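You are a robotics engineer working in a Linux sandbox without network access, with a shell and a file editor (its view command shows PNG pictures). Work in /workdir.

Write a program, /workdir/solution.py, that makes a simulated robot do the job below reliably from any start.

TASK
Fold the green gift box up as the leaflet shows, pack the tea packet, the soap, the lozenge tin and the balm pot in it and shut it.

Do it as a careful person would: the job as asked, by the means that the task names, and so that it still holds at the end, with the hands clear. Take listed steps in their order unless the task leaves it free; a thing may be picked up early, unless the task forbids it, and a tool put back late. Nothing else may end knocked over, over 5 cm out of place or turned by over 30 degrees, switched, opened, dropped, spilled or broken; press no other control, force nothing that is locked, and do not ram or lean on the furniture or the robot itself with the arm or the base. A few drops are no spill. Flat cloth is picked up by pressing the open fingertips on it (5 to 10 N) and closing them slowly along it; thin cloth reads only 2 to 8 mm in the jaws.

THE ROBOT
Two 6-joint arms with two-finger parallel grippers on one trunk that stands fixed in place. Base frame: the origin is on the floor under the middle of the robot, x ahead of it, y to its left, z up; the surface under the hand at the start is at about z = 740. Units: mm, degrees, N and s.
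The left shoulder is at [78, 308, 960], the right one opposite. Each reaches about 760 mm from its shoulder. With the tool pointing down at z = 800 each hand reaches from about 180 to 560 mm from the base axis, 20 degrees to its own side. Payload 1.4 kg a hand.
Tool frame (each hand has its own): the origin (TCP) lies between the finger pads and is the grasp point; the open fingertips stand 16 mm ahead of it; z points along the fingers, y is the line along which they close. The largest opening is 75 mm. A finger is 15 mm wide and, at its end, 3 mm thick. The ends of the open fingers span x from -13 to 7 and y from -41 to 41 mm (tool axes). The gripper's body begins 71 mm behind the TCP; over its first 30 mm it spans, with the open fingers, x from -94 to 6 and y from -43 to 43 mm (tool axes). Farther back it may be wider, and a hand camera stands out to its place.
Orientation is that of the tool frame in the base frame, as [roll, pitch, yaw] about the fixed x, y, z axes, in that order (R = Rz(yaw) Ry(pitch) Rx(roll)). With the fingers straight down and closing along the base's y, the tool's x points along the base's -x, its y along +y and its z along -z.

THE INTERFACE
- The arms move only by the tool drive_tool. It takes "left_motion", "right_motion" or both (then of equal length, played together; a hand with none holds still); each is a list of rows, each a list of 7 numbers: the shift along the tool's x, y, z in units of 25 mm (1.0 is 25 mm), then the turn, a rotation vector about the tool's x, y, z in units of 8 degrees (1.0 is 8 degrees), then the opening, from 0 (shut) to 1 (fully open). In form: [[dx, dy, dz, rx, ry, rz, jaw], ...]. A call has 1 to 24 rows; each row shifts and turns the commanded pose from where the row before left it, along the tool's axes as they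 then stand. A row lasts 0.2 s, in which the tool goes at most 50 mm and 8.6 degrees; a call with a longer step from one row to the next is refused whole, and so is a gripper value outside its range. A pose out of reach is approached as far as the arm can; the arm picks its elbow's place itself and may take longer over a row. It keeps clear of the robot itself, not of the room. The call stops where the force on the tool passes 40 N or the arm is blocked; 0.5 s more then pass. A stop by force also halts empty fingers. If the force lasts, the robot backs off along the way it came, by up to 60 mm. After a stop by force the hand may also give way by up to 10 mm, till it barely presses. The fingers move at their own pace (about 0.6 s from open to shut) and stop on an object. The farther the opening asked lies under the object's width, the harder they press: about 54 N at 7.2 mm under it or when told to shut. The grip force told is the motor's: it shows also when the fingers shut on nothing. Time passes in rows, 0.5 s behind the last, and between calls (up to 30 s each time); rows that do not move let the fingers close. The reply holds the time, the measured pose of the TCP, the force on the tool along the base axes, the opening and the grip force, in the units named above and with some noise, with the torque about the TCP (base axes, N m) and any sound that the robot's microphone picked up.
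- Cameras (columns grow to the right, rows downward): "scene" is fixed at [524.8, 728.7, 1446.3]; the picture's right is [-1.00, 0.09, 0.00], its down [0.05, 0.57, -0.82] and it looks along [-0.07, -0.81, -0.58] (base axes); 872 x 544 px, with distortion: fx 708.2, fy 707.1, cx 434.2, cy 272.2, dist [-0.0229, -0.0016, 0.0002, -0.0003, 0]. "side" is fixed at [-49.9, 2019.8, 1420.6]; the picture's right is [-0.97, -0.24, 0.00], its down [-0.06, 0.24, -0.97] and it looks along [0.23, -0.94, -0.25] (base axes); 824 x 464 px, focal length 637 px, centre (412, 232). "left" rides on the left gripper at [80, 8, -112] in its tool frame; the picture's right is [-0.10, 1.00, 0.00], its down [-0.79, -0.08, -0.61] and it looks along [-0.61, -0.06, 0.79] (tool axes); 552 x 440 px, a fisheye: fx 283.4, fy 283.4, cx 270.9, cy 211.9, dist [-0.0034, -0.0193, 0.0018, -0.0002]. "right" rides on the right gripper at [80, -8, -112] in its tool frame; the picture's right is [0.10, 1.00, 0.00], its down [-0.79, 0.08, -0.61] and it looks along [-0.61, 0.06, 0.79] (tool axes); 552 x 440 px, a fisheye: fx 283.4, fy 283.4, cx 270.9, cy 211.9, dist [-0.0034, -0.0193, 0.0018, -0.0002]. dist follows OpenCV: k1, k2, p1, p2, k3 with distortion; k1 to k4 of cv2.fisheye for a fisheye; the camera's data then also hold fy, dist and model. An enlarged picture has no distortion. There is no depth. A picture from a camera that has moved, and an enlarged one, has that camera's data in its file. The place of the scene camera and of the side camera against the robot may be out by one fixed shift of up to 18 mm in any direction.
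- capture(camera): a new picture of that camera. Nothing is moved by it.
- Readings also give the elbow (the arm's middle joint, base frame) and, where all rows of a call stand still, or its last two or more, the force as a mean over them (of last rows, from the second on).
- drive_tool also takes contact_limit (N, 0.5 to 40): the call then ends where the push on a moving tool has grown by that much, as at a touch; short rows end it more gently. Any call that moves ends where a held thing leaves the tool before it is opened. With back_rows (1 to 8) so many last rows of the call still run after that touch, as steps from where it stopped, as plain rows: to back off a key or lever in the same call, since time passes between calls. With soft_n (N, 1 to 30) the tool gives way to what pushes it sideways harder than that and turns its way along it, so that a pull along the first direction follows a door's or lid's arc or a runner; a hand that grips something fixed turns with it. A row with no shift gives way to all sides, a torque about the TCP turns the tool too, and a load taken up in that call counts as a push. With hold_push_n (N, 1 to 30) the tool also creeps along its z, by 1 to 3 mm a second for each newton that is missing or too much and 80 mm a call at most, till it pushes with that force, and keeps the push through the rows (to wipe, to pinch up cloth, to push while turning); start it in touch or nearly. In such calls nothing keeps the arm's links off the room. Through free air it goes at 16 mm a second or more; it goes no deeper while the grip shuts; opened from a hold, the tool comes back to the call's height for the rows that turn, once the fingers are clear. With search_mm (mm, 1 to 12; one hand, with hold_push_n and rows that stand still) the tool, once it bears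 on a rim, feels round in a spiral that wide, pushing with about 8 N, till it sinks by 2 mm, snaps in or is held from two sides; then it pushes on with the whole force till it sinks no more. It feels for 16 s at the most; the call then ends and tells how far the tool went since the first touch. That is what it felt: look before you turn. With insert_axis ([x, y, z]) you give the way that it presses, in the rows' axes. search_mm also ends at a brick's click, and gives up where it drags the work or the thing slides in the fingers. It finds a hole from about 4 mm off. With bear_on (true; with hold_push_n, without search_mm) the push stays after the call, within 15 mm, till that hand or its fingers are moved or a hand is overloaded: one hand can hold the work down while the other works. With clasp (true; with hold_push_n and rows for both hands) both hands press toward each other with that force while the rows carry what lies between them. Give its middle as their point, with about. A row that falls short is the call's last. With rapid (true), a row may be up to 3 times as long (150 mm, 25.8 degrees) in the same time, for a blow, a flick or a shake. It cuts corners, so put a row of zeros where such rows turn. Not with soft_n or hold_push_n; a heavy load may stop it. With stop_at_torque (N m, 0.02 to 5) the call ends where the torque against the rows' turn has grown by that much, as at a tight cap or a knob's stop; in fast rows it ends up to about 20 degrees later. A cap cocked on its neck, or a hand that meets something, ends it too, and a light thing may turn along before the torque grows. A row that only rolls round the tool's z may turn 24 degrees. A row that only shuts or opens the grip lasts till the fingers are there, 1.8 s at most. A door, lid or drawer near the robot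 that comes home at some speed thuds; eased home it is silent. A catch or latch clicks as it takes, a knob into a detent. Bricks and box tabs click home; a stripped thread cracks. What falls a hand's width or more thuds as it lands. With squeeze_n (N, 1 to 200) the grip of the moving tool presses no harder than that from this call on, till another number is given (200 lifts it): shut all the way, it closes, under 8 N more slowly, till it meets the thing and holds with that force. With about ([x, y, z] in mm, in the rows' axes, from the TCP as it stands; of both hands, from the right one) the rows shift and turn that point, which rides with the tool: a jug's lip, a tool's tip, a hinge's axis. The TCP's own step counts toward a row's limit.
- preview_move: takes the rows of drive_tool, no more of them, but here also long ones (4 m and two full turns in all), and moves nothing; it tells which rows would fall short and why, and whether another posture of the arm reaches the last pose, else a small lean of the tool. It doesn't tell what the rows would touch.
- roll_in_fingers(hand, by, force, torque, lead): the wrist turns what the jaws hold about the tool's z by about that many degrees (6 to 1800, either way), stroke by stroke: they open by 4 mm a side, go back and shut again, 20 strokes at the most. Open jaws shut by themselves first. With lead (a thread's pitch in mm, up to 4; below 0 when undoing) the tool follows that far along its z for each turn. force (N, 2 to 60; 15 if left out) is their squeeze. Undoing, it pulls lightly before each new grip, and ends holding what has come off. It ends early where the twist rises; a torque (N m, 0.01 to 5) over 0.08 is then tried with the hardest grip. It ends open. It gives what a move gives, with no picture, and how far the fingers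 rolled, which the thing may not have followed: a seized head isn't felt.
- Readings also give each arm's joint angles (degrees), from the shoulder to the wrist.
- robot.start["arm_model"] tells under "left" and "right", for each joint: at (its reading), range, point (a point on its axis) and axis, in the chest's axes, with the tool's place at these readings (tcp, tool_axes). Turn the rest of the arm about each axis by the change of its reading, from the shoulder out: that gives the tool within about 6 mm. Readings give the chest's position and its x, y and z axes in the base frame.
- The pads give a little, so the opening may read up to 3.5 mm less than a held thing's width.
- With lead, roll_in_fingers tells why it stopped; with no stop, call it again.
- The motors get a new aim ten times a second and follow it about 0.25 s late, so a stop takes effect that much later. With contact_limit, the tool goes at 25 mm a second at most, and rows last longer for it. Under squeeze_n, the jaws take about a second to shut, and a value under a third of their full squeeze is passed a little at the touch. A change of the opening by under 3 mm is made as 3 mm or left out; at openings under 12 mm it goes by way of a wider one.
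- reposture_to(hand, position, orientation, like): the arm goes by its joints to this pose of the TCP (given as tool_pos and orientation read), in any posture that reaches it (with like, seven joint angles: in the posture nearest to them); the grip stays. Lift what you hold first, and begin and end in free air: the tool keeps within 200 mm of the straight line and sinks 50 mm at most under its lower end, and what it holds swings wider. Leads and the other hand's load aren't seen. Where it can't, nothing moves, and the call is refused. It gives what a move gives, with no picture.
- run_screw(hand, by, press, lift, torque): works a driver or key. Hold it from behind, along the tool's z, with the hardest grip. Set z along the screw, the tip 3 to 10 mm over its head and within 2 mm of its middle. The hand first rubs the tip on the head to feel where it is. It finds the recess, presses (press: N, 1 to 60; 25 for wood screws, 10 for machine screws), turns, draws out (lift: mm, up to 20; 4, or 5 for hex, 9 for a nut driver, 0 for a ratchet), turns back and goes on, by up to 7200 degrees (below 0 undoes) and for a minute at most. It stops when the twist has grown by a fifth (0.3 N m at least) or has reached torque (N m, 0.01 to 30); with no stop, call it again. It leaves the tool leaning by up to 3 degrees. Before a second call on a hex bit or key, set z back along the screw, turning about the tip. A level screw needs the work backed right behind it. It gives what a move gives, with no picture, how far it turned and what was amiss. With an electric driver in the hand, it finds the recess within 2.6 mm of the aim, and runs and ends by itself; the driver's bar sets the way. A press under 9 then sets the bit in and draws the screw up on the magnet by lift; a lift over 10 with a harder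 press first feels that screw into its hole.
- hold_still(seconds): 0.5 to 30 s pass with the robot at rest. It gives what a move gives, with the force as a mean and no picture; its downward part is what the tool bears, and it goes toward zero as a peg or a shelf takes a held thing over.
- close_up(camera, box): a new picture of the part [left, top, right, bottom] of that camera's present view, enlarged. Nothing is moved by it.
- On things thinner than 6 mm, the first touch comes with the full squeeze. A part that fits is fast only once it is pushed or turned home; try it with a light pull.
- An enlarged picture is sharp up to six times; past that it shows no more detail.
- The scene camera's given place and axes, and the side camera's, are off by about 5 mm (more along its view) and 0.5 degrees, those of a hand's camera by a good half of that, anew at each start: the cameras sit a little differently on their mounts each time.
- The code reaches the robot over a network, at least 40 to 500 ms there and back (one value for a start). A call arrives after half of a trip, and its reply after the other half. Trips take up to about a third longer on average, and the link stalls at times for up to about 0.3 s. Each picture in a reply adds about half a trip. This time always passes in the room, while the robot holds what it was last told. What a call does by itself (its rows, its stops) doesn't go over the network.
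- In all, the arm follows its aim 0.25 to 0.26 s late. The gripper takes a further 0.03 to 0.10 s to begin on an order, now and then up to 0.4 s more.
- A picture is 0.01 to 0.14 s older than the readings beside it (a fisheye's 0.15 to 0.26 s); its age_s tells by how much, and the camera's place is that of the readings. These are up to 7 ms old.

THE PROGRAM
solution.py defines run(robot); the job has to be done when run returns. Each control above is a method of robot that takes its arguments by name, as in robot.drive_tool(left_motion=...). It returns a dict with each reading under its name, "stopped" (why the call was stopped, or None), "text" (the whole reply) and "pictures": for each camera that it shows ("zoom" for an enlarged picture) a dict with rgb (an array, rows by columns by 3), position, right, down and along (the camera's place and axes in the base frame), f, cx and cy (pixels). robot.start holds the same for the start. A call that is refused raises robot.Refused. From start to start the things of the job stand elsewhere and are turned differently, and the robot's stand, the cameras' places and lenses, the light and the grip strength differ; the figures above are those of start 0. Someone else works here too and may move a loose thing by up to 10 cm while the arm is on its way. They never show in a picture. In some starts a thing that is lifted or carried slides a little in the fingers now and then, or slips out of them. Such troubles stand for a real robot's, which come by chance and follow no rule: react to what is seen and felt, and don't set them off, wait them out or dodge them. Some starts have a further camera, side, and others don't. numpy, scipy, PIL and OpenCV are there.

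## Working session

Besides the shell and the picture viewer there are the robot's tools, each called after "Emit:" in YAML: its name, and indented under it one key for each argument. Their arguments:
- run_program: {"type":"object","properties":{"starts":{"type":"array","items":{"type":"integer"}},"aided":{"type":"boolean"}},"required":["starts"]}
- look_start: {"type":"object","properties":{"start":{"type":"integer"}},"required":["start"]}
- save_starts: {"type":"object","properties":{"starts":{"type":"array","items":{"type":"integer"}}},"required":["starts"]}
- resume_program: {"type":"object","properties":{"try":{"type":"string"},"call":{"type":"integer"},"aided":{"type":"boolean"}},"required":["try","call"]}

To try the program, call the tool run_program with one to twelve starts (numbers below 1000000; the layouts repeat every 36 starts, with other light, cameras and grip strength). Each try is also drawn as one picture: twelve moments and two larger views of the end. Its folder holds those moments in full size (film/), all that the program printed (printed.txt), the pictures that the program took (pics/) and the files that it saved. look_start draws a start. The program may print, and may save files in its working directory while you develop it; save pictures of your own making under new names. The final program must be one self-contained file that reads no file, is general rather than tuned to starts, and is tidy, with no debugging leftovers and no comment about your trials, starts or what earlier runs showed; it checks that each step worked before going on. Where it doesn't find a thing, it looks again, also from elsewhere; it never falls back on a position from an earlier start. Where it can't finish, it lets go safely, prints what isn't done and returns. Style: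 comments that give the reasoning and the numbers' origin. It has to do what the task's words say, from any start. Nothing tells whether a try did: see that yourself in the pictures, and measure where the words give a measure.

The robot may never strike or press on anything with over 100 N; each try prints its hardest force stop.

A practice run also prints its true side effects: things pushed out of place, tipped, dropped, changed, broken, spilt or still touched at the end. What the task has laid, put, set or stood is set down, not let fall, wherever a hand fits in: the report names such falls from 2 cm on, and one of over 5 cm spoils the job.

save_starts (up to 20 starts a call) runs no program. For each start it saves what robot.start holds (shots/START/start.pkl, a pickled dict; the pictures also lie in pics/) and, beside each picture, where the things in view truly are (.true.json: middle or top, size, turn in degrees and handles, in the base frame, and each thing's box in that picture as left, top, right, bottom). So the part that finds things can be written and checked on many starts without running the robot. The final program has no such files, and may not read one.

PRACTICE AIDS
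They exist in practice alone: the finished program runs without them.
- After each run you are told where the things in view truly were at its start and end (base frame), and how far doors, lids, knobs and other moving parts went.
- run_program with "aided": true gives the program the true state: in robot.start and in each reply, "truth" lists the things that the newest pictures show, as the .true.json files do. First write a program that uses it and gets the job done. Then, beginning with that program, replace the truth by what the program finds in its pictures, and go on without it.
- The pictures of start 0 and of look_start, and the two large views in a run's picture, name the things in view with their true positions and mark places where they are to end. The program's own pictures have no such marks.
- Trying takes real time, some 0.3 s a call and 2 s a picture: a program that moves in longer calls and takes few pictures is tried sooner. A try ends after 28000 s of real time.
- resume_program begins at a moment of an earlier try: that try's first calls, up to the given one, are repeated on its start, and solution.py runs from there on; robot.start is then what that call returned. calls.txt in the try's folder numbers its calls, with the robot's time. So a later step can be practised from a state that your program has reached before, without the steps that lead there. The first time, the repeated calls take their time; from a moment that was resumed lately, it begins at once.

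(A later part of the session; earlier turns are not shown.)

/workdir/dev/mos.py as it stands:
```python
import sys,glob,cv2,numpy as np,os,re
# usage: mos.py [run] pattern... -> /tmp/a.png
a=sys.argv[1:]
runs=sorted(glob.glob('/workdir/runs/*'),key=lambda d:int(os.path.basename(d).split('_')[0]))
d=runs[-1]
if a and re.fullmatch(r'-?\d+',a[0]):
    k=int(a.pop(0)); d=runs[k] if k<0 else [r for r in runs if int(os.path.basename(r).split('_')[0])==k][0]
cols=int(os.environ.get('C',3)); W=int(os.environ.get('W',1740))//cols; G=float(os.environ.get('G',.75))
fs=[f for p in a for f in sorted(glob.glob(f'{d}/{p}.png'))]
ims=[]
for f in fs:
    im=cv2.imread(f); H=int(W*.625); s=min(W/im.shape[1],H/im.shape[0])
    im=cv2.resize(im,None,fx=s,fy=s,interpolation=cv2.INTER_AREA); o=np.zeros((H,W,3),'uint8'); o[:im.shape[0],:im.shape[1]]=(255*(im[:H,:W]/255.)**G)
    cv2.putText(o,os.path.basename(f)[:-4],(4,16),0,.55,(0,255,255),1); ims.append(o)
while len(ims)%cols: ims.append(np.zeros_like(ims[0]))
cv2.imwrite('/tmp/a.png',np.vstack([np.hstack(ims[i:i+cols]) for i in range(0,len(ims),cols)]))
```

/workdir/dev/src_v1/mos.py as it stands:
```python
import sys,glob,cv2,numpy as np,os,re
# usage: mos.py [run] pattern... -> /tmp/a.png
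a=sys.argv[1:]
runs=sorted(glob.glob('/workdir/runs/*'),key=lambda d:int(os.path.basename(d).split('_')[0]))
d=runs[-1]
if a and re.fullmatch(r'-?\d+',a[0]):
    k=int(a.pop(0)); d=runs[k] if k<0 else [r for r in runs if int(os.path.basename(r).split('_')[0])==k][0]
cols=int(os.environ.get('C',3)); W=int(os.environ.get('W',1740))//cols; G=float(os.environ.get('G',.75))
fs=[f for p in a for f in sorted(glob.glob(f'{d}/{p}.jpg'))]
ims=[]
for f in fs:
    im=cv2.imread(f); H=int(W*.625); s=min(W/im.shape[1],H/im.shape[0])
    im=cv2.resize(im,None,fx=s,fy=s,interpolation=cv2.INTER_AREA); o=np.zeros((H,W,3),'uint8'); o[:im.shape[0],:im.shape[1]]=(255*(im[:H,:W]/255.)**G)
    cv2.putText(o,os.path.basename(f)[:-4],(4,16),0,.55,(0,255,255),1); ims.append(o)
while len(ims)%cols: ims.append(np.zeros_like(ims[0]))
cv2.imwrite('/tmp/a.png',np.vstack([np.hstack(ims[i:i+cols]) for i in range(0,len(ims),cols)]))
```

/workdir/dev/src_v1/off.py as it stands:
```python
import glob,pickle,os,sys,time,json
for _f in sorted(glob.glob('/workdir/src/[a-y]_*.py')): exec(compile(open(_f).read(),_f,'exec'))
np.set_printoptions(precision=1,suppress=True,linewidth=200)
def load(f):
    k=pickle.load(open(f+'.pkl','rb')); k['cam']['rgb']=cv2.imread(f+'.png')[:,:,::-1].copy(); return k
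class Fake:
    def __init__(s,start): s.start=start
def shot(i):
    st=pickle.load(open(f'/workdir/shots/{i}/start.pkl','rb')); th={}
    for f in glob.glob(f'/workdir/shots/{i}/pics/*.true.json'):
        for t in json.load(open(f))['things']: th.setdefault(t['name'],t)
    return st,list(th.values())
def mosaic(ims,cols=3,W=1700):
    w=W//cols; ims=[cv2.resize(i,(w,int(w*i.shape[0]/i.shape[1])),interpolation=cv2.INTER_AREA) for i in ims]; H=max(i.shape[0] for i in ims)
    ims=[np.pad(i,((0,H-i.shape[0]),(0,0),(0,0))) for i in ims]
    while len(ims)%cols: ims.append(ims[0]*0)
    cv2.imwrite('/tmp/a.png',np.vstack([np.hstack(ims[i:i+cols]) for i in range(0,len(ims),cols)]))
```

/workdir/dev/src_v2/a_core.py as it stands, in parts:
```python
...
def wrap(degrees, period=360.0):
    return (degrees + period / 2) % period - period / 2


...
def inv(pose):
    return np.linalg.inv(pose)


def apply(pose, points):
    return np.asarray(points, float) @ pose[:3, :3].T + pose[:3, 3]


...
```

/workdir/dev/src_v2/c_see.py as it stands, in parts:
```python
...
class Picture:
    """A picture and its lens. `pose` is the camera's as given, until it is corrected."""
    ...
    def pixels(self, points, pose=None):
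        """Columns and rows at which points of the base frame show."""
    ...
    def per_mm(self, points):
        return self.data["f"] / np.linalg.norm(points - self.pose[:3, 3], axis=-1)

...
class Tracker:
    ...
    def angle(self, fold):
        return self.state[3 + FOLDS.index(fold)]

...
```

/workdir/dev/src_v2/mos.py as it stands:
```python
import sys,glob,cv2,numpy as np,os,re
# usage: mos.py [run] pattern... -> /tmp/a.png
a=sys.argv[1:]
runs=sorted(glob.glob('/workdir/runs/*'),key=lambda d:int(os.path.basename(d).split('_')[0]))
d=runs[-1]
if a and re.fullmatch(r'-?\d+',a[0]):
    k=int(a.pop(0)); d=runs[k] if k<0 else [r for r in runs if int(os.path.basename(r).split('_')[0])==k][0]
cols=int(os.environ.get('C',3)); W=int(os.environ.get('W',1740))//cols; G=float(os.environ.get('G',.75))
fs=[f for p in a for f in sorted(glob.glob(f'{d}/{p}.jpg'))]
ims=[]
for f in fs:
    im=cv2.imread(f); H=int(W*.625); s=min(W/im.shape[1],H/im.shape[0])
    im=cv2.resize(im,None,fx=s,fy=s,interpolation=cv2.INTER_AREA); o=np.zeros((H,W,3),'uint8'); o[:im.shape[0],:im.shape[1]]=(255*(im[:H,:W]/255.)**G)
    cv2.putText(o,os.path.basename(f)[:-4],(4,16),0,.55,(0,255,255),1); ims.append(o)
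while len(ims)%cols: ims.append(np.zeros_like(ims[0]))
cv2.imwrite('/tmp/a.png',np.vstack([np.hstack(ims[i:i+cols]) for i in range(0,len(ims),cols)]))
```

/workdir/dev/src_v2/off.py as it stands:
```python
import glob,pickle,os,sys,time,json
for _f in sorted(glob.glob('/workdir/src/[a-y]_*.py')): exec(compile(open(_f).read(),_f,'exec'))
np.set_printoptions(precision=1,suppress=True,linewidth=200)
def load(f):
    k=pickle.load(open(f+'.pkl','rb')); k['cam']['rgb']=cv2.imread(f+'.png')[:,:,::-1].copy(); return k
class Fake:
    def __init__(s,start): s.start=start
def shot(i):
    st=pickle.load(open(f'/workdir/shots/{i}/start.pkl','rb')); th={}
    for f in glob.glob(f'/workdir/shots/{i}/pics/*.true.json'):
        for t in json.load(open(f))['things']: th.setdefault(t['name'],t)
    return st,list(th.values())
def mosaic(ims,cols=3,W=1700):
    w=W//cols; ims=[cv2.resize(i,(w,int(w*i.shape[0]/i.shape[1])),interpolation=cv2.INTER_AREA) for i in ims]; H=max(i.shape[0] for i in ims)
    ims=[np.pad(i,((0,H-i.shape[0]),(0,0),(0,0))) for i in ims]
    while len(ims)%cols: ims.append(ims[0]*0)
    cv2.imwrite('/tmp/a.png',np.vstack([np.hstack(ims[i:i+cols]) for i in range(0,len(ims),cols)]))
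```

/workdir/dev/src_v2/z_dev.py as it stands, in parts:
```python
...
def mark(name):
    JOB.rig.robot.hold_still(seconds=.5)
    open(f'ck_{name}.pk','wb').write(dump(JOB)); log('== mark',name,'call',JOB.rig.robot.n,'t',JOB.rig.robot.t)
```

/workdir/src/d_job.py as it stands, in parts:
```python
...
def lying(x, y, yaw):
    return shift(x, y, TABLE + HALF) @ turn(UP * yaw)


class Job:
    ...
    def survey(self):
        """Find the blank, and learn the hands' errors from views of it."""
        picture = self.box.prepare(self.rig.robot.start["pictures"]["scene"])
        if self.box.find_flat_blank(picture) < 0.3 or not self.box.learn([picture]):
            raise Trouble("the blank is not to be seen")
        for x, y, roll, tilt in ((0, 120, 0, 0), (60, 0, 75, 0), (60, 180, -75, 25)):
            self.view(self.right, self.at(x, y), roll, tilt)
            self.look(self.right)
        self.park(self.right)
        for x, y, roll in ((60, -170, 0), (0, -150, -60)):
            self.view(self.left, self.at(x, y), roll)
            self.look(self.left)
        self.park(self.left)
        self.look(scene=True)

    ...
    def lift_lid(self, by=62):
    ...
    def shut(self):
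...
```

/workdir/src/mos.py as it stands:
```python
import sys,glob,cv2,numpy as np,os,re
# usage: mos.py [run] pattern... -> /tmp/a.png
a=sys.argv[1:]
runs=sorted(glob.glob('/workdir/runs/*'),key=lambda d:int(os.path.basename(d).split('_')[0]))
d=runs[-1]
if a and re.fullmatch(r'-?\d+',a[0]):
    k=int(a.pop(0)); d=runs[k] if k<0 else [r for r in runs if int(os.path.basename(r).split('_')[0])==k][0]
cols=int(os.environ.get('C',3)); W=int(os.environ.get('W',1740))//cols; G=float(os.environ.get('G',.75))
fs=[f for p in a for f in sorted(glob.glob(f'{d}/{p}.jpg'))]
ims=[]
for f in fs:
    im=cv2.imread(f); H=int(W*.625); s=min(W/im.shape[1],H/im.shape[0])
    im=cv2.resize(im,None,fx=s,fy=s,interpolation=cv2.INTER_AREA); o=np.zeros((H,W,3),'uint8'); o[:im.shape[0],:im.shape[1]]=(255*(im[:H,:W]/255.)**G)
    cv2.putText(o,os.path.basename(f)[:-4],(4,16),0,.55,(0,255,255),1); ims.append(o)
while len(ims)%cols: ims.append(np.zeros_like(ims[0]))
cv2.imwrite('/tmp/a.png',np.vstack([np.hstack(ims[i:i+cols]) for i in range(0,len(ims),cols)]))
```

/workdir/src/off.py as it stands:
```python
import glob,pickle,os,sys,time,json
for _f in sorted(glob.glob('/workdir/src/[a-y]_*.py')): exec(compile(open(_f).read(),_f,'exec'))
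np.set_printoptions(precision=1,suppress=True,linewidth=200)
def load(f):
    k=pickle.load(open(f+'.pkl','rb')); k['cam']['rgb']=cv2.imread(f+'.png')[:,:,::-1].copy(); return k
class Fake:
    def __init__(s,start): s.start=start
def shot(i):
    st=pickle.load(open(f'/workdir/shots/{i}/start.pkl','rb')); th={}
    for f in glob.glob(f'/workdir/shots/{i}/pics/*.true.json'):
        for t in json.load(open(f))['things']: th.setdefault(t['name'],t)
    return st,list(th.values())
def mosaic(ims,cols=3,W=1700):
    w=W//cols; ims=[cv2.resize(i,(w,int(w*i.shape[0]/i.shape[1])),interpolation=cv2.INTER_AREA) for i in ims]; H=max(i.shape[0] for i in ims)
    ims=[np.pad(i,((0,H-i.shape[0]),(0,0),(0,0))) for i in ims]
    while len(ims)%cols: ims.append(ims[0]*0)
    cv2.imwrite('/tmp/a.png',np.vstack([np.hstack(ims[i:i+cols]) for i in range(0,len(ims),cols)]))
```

```bash
cd /workdir/src; ./lg | sed 's/ look .*ERR/ ERR/'; C=4 W=1600 python3 mos.py 's*'
```

```text
== runs/042_start6
margins [10, 35, 40]
566  ERR rfe:-11
570 up r[89,148,73] lag[-3,-1,1] F[4,4,9] w2/33 | 414 -191 176 lid:62 tuc:104 rs:89 rfe:90 rbe:82 rw:90 ls:89 lbe:74 lw:63
573 seen | 414 -192 176 lid:24 rw:74
573  ERR rfe:-12
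== mark lifted call 574 t 1032.3
Traceback (most recent call last):
  File "solution.py", line 1360, in run
    try: script(JOB)
  File "solution.py", line 1368, in script
    j.shut(); mark('shut')
  File "solution.py", line 1244, in shut
    self.go(right, placed(box.pose, way(back, lid, lean, radius=165, off=22)))
  File "solution.py", line 958, in go
    self.rig.move(arm, *self.rig.route(arm, way, self.clearance()), speed=45)
  File "solution.py", line 338, in route
    raise Trouble(f"the {arm.name} hand does not reach {np.round(goal.pose[:3, 3])}")
<run_path>.Trouble: the right hand does not reach [ 389. -494.  792.]

end 1032.3 real 38
```

View /tmp/a.png

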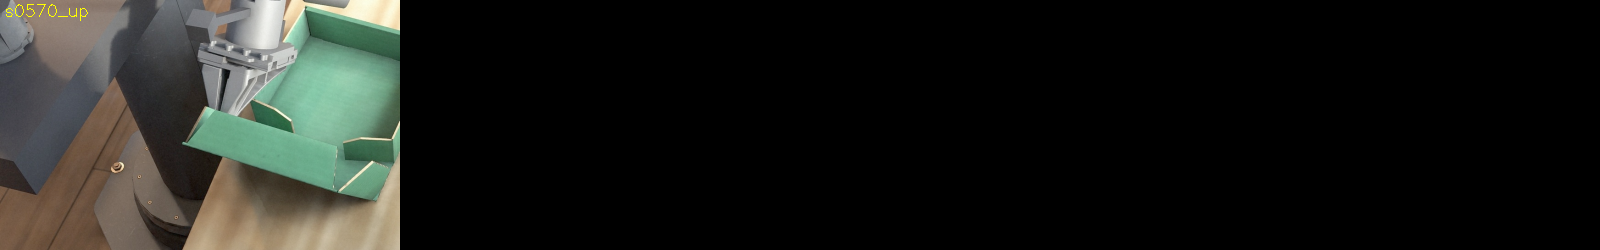

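```bash
cd /workdir/src; cat > e6.py <<'E'
def script(j):
    for k in range(3):
        if j.box.angle('lid')>43: break
        j.lift_lid(68)
    mark('lifted')
    j.shut(); mark('shut')
E
./mk e6.py 042 lifted
```

```text
resume 042_start6 574
```

Emit:
resume_program:
  try: "042_start6"
  call: 574
  aided: true

```text
start 6: the program ran to its end; ended at 1107 s after 48 calls; force stops 0; side effects: none; picture: runs/043_start6/film.png
truly, at the start (base frame, mm): green gift box middle [497.0, -212.0, 741.0], turned 171.0 degrees; tea packet middle [379.0, 76.0, 758.0], turned -97.0 degrees; green gift box inside top [497.0, -214.0, 742.0], turned 171.0 degrees; soap middle [395.0, 170.0, 758.0], turned -97.0 degrees; lozenge tin middle [478.0, 156.0, 757.0], turned -97.0 degrees; balm pot middle [462.0, 62.0, 757.0], turned -99.0 degrees; green gift box right side middle [388.0, -195.0, 741.0], turned to 0.0 degrees (shut 90.0, open 0.0); green gift box right back ear middle [372.0, -293.0, 741.0], turned to 0.0 degrees (shut 90.0, open 0.0); goods board middle [429.0, 116.0, 744.0], turned -99.0 degrees; green gift box right front ear middle [404.0, -94.0, 741.0], turned to -0.0 degrees (shut 90.0, open 0.0); green gift box back wall middle [481.0, -311.0, 741.0], turned to -0.0 degrees (shut 90.0, open 0.0); green gift box right lid wing middle [365.0, -392.0, 741.0], turned to 0.0 degrees (shut 90.0, open 0.0); green gift box front wall middle [513.0, -113.0, 741.0], turned to -0.0 degrees (shut 90.0, open 0.0); green gift box wall top middle [517.0, -87.0, 741.0], turned to -0.0 degrees (shut 90.0, open 0.0); green gift box inner wall middle [521.0, -60.0, 741.0], turned to -0.0 degrees (shut 90.0, open 0.0); green gift box lid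 middle [466.0, -405.0, 741.0], turned to 0.0 degrees (shut 90.0, open 0.0)
truly, at the end (base frame, mm): green gift box middle [426.0, -193.0, 741.0], turned 177.0 degrees; tea packet middle [380.0, 77.0, 758.0], turned -97.0 degrees; green gift box inside top [426.0, -195.0, 742.0], turned 177.0 degrees; soap middle [395.0, 171.0, 758.0], turned -97.0 degrees; lozenge tin middle [478.0, 158.0, 757.0], turned -97.0 degrees; balm pot middle [463.0, 63.0, 757.0], turned -99.0 degrees; green gift box right lid wing middle [319.0, -316.0, 826.0], turned to -12.4 degrees (shut 90.0, open 0.0); green gift box lid flap middle [421.0, -299.0, 890.0], turned to 103.3 degrees (shut 90.0, open 0.0); green gift box lid middle [420.0, -317.0, 823.0], turned to 76.7 degrees (shut 90.0, open 0.0); green gift box right back ear middle [362.0, -257.0, 766.0], turned to 101.0 degrees (shut 90.0, open 0.0); green gift box left lid wing middle [519.0, -329.0, 826.0], turned to -18.5 degrees (shut 90.0, open 0.0); green gift box back wall middle [421.0, -292.0, 746.0], turned to 12.1 degrees (shut 90.0, open 0.0); green gift box right side middle [340.0, -188.0, 766.0], turned to 88.6 degrees (shut 90.0, open 0.0); green gift box left back ear middle [483.0, -264.0, 766.0], turned to 100.1 degrees (shut 90.0, open 0.0); goods board middle [429.0, 117.0, 744.0], turned -99.0 degrees; green gift box left side middle [513.0, -198.0, 766.0], turned to 88.6 degrees (shut 90.0, open 0.0)
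truly, parts that move: green gift box right side turns from 90 (shut) to 0 (open) degrees: 0 at the start, 0 to 89.3 on the way, 88.6 at the end; green gift box right back ear turns from 90 (shut) to 0 (open) degrees: 0 at the start, 0 to 172 on the way, 101 at the end; green gift box right front ear turns from 90 (shut) to 0 (open) degrees: -0 at the start, -0 to 90.8 on the way, 89.9 at the end; green gift box back wall turns from 90 (shut) to 0 (open) degrees: -0 at the start, -0.2 to 30.2 on the way, 12.1 at the end; green gift box right lid wing turns from 90 (shut) to 0 (open) degrees: 0 at the start, -71.4 to 90.1 on the way, -12.4 at the end; green gift box front wall turns from 90 (shut) to 0 (open) degrees: -0 at the start, -0 to 90.5 on the way, 89.5 at the end; green gift box wall top turns from 90 (shut) to 0 (open) degrees: -0 at the start, -0 to 84 on the way, 80.5 at the end; green gift box inner wall turns from 90 (shut) to 0 (open) degrees: -0 at the start, -0 to 98.5 on the way, 98.5 at the end
```

```bash
cd /workdir/src; ./lg | sed 's/ look .*ERR/ ERR/'; C=4 W=1600 python3 mos.py 's*'
```

```text
== runs/043_start6
margins [13, 41, 29]
576  ERR rfe:-12
582 up r[85,107,75] lag[1,1,0] F[2,6,8] w2/33 | 415 -193 174 top:84 lid:92 tuc:104 rs:89 rfe:90 rbe:82 rw:88 lbe:74 lw:63
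585 seen | 416 -194 174 lid:41 rw:74
585  ERR top:3 rfe:-12
margins [18, 45, 25]
587  ERR rfe:-22
593 up r[87,86,66] lag[-1,1,1] F[-2,2,7] w2/33 | 414 -194 173 inn:95 lid:107 rbe:160 rw:90
596 seen | 417 -195 172 lid:51 rbe:90 rw:74
596  ERR top:3 rfe:-12
== mark lifted call 597 t 1072.5
603 under r[-1,219,77] lag[1,1,0] F[-0,0,0] w4/0 | 417 -196 172 fro:89 ls:89
605 shut0 r[1,63,122] lag[-1,4,0] F[2,1,1] w40/0 | 416 -196 171 tilt2 lid:112 lfe:90
607 shut1 r[-0,35,101] lag[0,3,-2] F[-1,2,5] w75/0 | 417 -195 172 bac:12 lid:123
609 shut2 r[-7,12,90] lag[7,5,-15] F[2,5,8] w75/0 | 424 -188 175 bac:19 lid:126 lbe:90
611 shut3 r[-13,5,88] lag[13,5,-22] F[6,8,11] w75/0 | 430 -185 178 bac:20 rbe:94 lbe:94
613 shut4 r[-12,-7,76] lag[12,13,-25] F[-1,7,14] w75/0 | 430 -185 178 bac:30 rbe:159 rw:-58
615 shut5 r[-9,-8,63] lag[9,14,-11] F[-2,-1,21] w75/0 | 430 -185 178 lid:131 rbe:172 rw:-71
617 off r[-0,16,154] lag[0,5,-2] F[-1,-1,-2] w75/0 | 426 -192 177 top:80 inn:98 rw:-70
| 426 -193 177 bac:12 lid:77 rbe:101 rw:-12 lbe:100 lw:-18
== mark shut call 622 t 1106.8
end 1106.8 real 153
```

View /tmp/a.png

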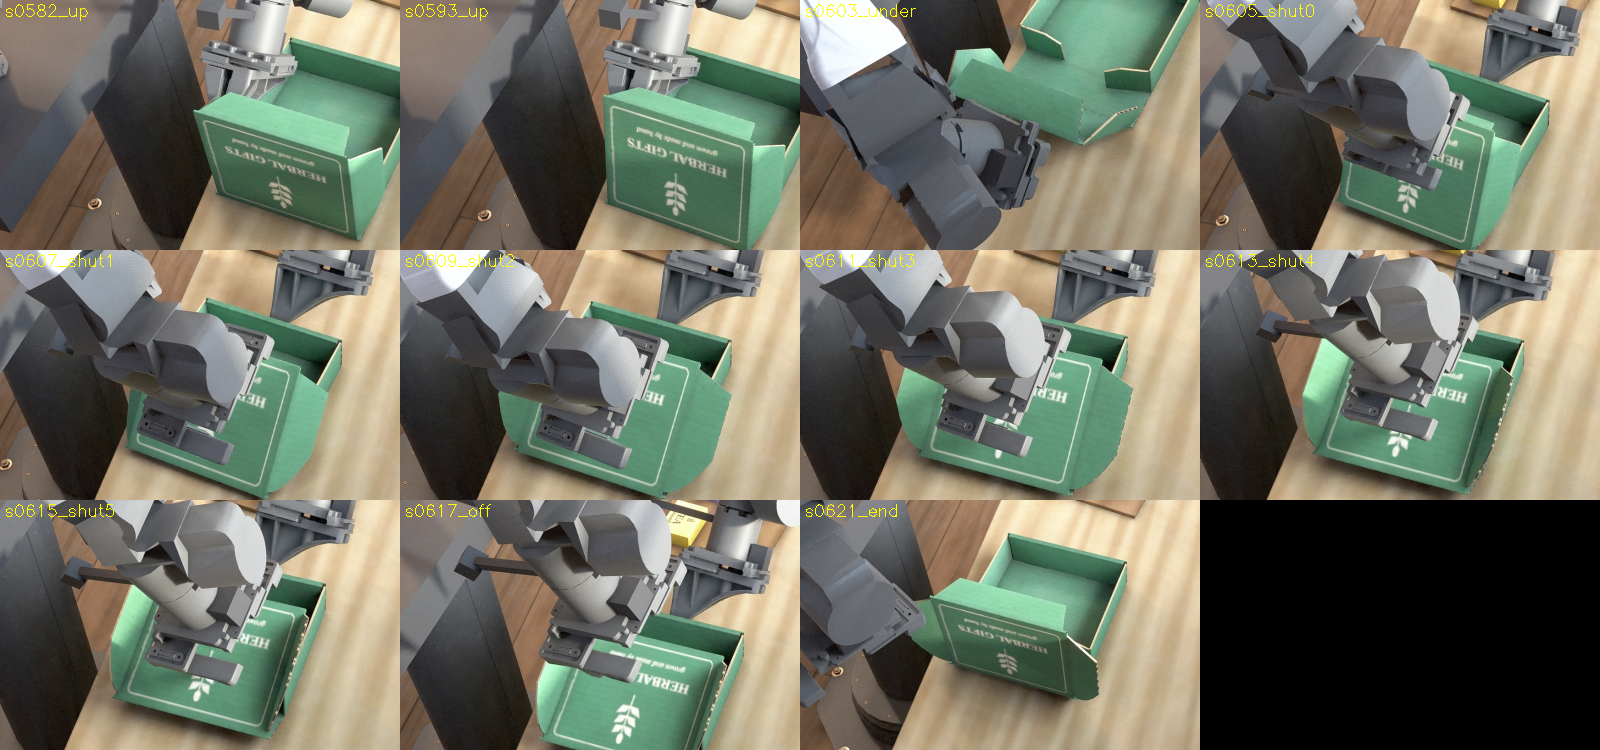

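```bash
cd /workdir/src
cat > t4.py <<'E'
from off import *
ims=[]
N=['tea packet','soap','lozenge tin','balm pot']
for i in range(36):
    st,th=shot(i); th={t['name']:t for t in th}; p=Picture(st['pictures']['scene'])
    b=th['goods board']; c=np.array(b['centre']); u,v=p.pixels(c); r=int(150*p.per_mm(c))
    im=cv2.getRectSubPix(np.uint8(p.rgb[:,:,::-1]).copy(),(2*r,int(1.5*r)),(float(u),float(v))); im=cv2.resize(im,(280,210),interpolation=cv2.INTER_CUBIC); cv2.putText(im,str(i),(3,16),0,.6,(0,255,255),2); ims.append(im)
    B=inv(lying(*c[:2],b['yaw']))
    print(i,c[:2],b['yaw'],*[(tuple(int(x) for x in apply(B,th[n]['centre'])[:2]),int(wrap(th[n]['yaw']-b['yaw'])),tuple(int(x) for x in th[n]['size']) if i<1 or th[n]['size']!=S.get(n) else '') for n in N if n in th], 'box',th['green gift box']['centre'][:2],th['green gift box']['yaw'])
    if i==0: S={n:th[n]['size'] for n in N}
mosaic(ims,6,1680)
E
python3 t4.py | sed "s/, '')/)/g; s/\.0//g"
```

```text
Traceback (most recent call last):
  File "/workdir/src/t4.py", line 6, in <module>
    b=th['goods board']; c=np.array(b['centre']); u,v=p.pixels(c); r=int(150*p.per_mm(c))
      ~~^^^^^^^^^^^^^^^
KeyError: 'goods board'
```

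View /tmp/a.png

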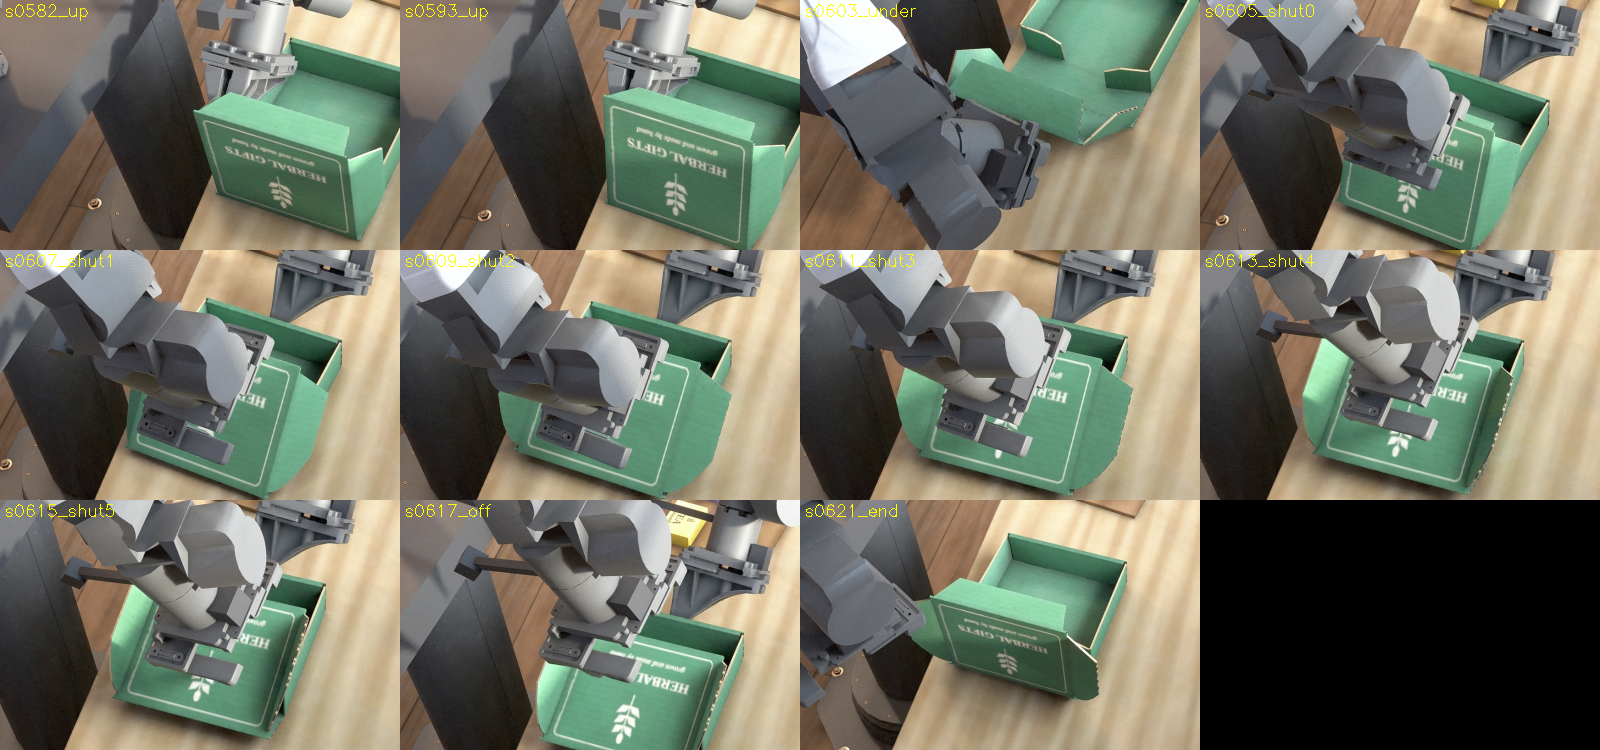

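```bash
cd /workdir/src; sed -i "s/b=th\['goods board'\];/b=th.get('goods board') or dict(centre=np.mean([th[n]['centre'] for n in N],0).round(),yaw=th[N[0]]['yaw']);/" t4.py; python3 t4.py | sed "s/, '')/)/g; s/\.0//g"
```

```text
0 [502.  54.] -89 ((46, -43), 0, (66, 46, 20)) ((-49, -39), 0, (60, 42, 20)) ((-45, 44), 0, (58, 38, 18)) ((50, 40), -2, (46, 46, 19)) box [407, -266] -169
1 [433. 121.] -94 ((48, -41), 2) ((-48, -41), 2) ((-48, 41), 2) ((48, 42), 0) box [489, -212] -163
2 [434. 108.] -82 ((46, -43), 0) ((-49, -40), 0) ((-46, 43), 0) ((50, 40), -2) box [470, -248] 151
3 [481. 113.] -108 ((47, -42), 2) ((-48, -42), 2) ((-48, 42), 2) ((47, 41), 0) box [521, -254] 159
4 [466.  88.] -92 ((48, -41), 2) ((-47, -41), 2) ((-48, 41), 2) ((47, 42), 0) box [470, -253] 168
5 [484.  36.] -96 ((47, -42), 2) ((-47, -41), 2) ((-47, 43), 2) ((47, 42), 0) box [458, -284] 144
6 [429. 116.] -99 ((47, -43), 2) ((-48, -42), 2) ((-47, 42), 2) ((48, 41), 0) box [497, -212] 171
7 [456. 140.] -79 ((47, -42), 2) ((-47, -41), 2) ((-47, 41), 2) ((48, 41), 0) box [490, -160] -152
8 [502. 116.] -86 ((46, -43), 0) ((-49, -39), 0) ((-47, 44), 0) ((48, 40), -2) box [478, -245] -152
9 [439. 103.] -99 ((48, -41), 2) ((-48, -42), 2) ((-48, 41), 2) ((47, 41), 0) box [473, -202] 166
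10 [438.  66.] -104 ((47, -43), 0) ((-48, -39), 0) ((-45, 43), 0) ((49, 40), -2) box [443, -295] 154
11 [447.  44.] -94 ((47, -41), 2) ((-48, -41), 2) ((-48, 41), 2) ((48, 41), 0) box [470, -257] 141
12 [467.  79.] -86 ((48, -41), 2) ((-48, -41), 2) ((-48, 42), 2) ((48, 42), 0) box [487, -261] 145
13 [448.  36.] -91 ((46, -44), 0) ((-49, -39), 0) ((-45, 44), 0) ((50, 39), -2) box [381, -260] -171
14 [466.  97.] -85 ((46, -43), 0) ((-49, -39), 0) ((-46, 44), 0) ((49, 40), -2) box [493, -234] 163
15 [433. 122.] -94 ((48, -42), 2) ((-48, -42), 2) ((-47, 41), 2) ((48, 41), 0) box [417, -201] 164
16 [483. 119.] -94 ((48, -41), 2) ((-48, -42), 2) ((-49, 41), 2) ((47, 42), 0) box [469, -185] -158
17 [470.  70.] -88 ((47, -41), 2) ((-48, -41), 2) ((-47, 42), 2) ((48, 42), 0) box [394, -249] 165
18 [480.  46.] -98 ((45, -44), 0) ((-50, -39), 0) ((-46, 43), 0) ((48, 40), -2) box [368, -257] 171
19 [500.  35.] -98 ((46, -43), 0) ((-49, -40), 0) ((-46, 43), 0) ((48, 40), -2) box [394, -259] 142
20 [301. 151.] -117 ((48, -41), 2) ((-47, -42), 2) ((-48, 41), 2) ((47, 41), 0) box [286, -210] -178
21 [459. 104.] -85 ((48, -42), 2) ((-47, -42), 2) ((-47, 41), 2) ((48, 41), 0) box [465, -195] 159
22 [513.  83.] -96 ((48, -42), 2) ((-47, -42), 2) ((-47, 42), 2) ((47, 42), 0) box [503, -239] -146
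23 [467.  52.] -93 ((47, -42), 2) ((-48, -41), 2) ((-48, 42), 2) ((47, 41), 0) box [466, -237] 171
24 [492.  95.] -94 ((48, -41), 2) ((-48, -42), 2) ((-48, 41), 2) ((47, 42), 0) box [485, -245] -158
25 [439. 128.] -94 ((49, -41), 2) ((-47, -42), 2) ((-48, 41), 2) ((48, 42), 0) box [424, -193] -171
26 [486. 103.] -86 ((48, -42), 2) ((-48, -41), 2) ((-48, 42), 2) ((48, 41), 0) box [526, -240] -157
27 [464. 113.] -87 ((47, -42), 2) ((-48, -41), 2) ((-47, 42), 2) ((48, 41), 0) box [513, -237] -175
28 [524.  64.] -86 ((47, -43), 0) ((-48, -40), 0) ((-46, 43), 0) ((49, 40), -2) box [457, -244] 179
29 [469.  90.] -73 ((47, -43), 0) ((-48, -40), 0) ((-46, 43), 0) ((50, 41), -2) box [424, -239] -174
30 [482.  47.] -93 ((46, -43), 0) ((-48, -40), 0) ((-46, 43), 0) ((48, 39), -2) box [431, -247] -165
31 [444. 143.] -64 ((47, -42), 2) ((-47, -41), 2) ((-48, 42), 2) ((47, 42), 0) box [472, -175] -145
32 [549.  72.] -139 ((46, -44), 0) ((-49, -40), 0) ((-45, 43), 0) ((49, 40), -2) box [309, -162] 110
33 [423.  82.] -89 ((46, -43), 0) ((-49, -40), 0) ((-46, 43), 0) ((49, 40), -2) box [418, -226] 172
34 [486.  93.] -84 ((46, -43), 0) ((-49, -40), 0) ((-46, 44), 0) ((49, 41), -2) box [506, -247] -175
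35 [450.  69.] -91 ((48, -42), 2) ((-47, -42), 2) ((-47, 41), 2) ((48, 41), 0) box [424, -231] -174
```

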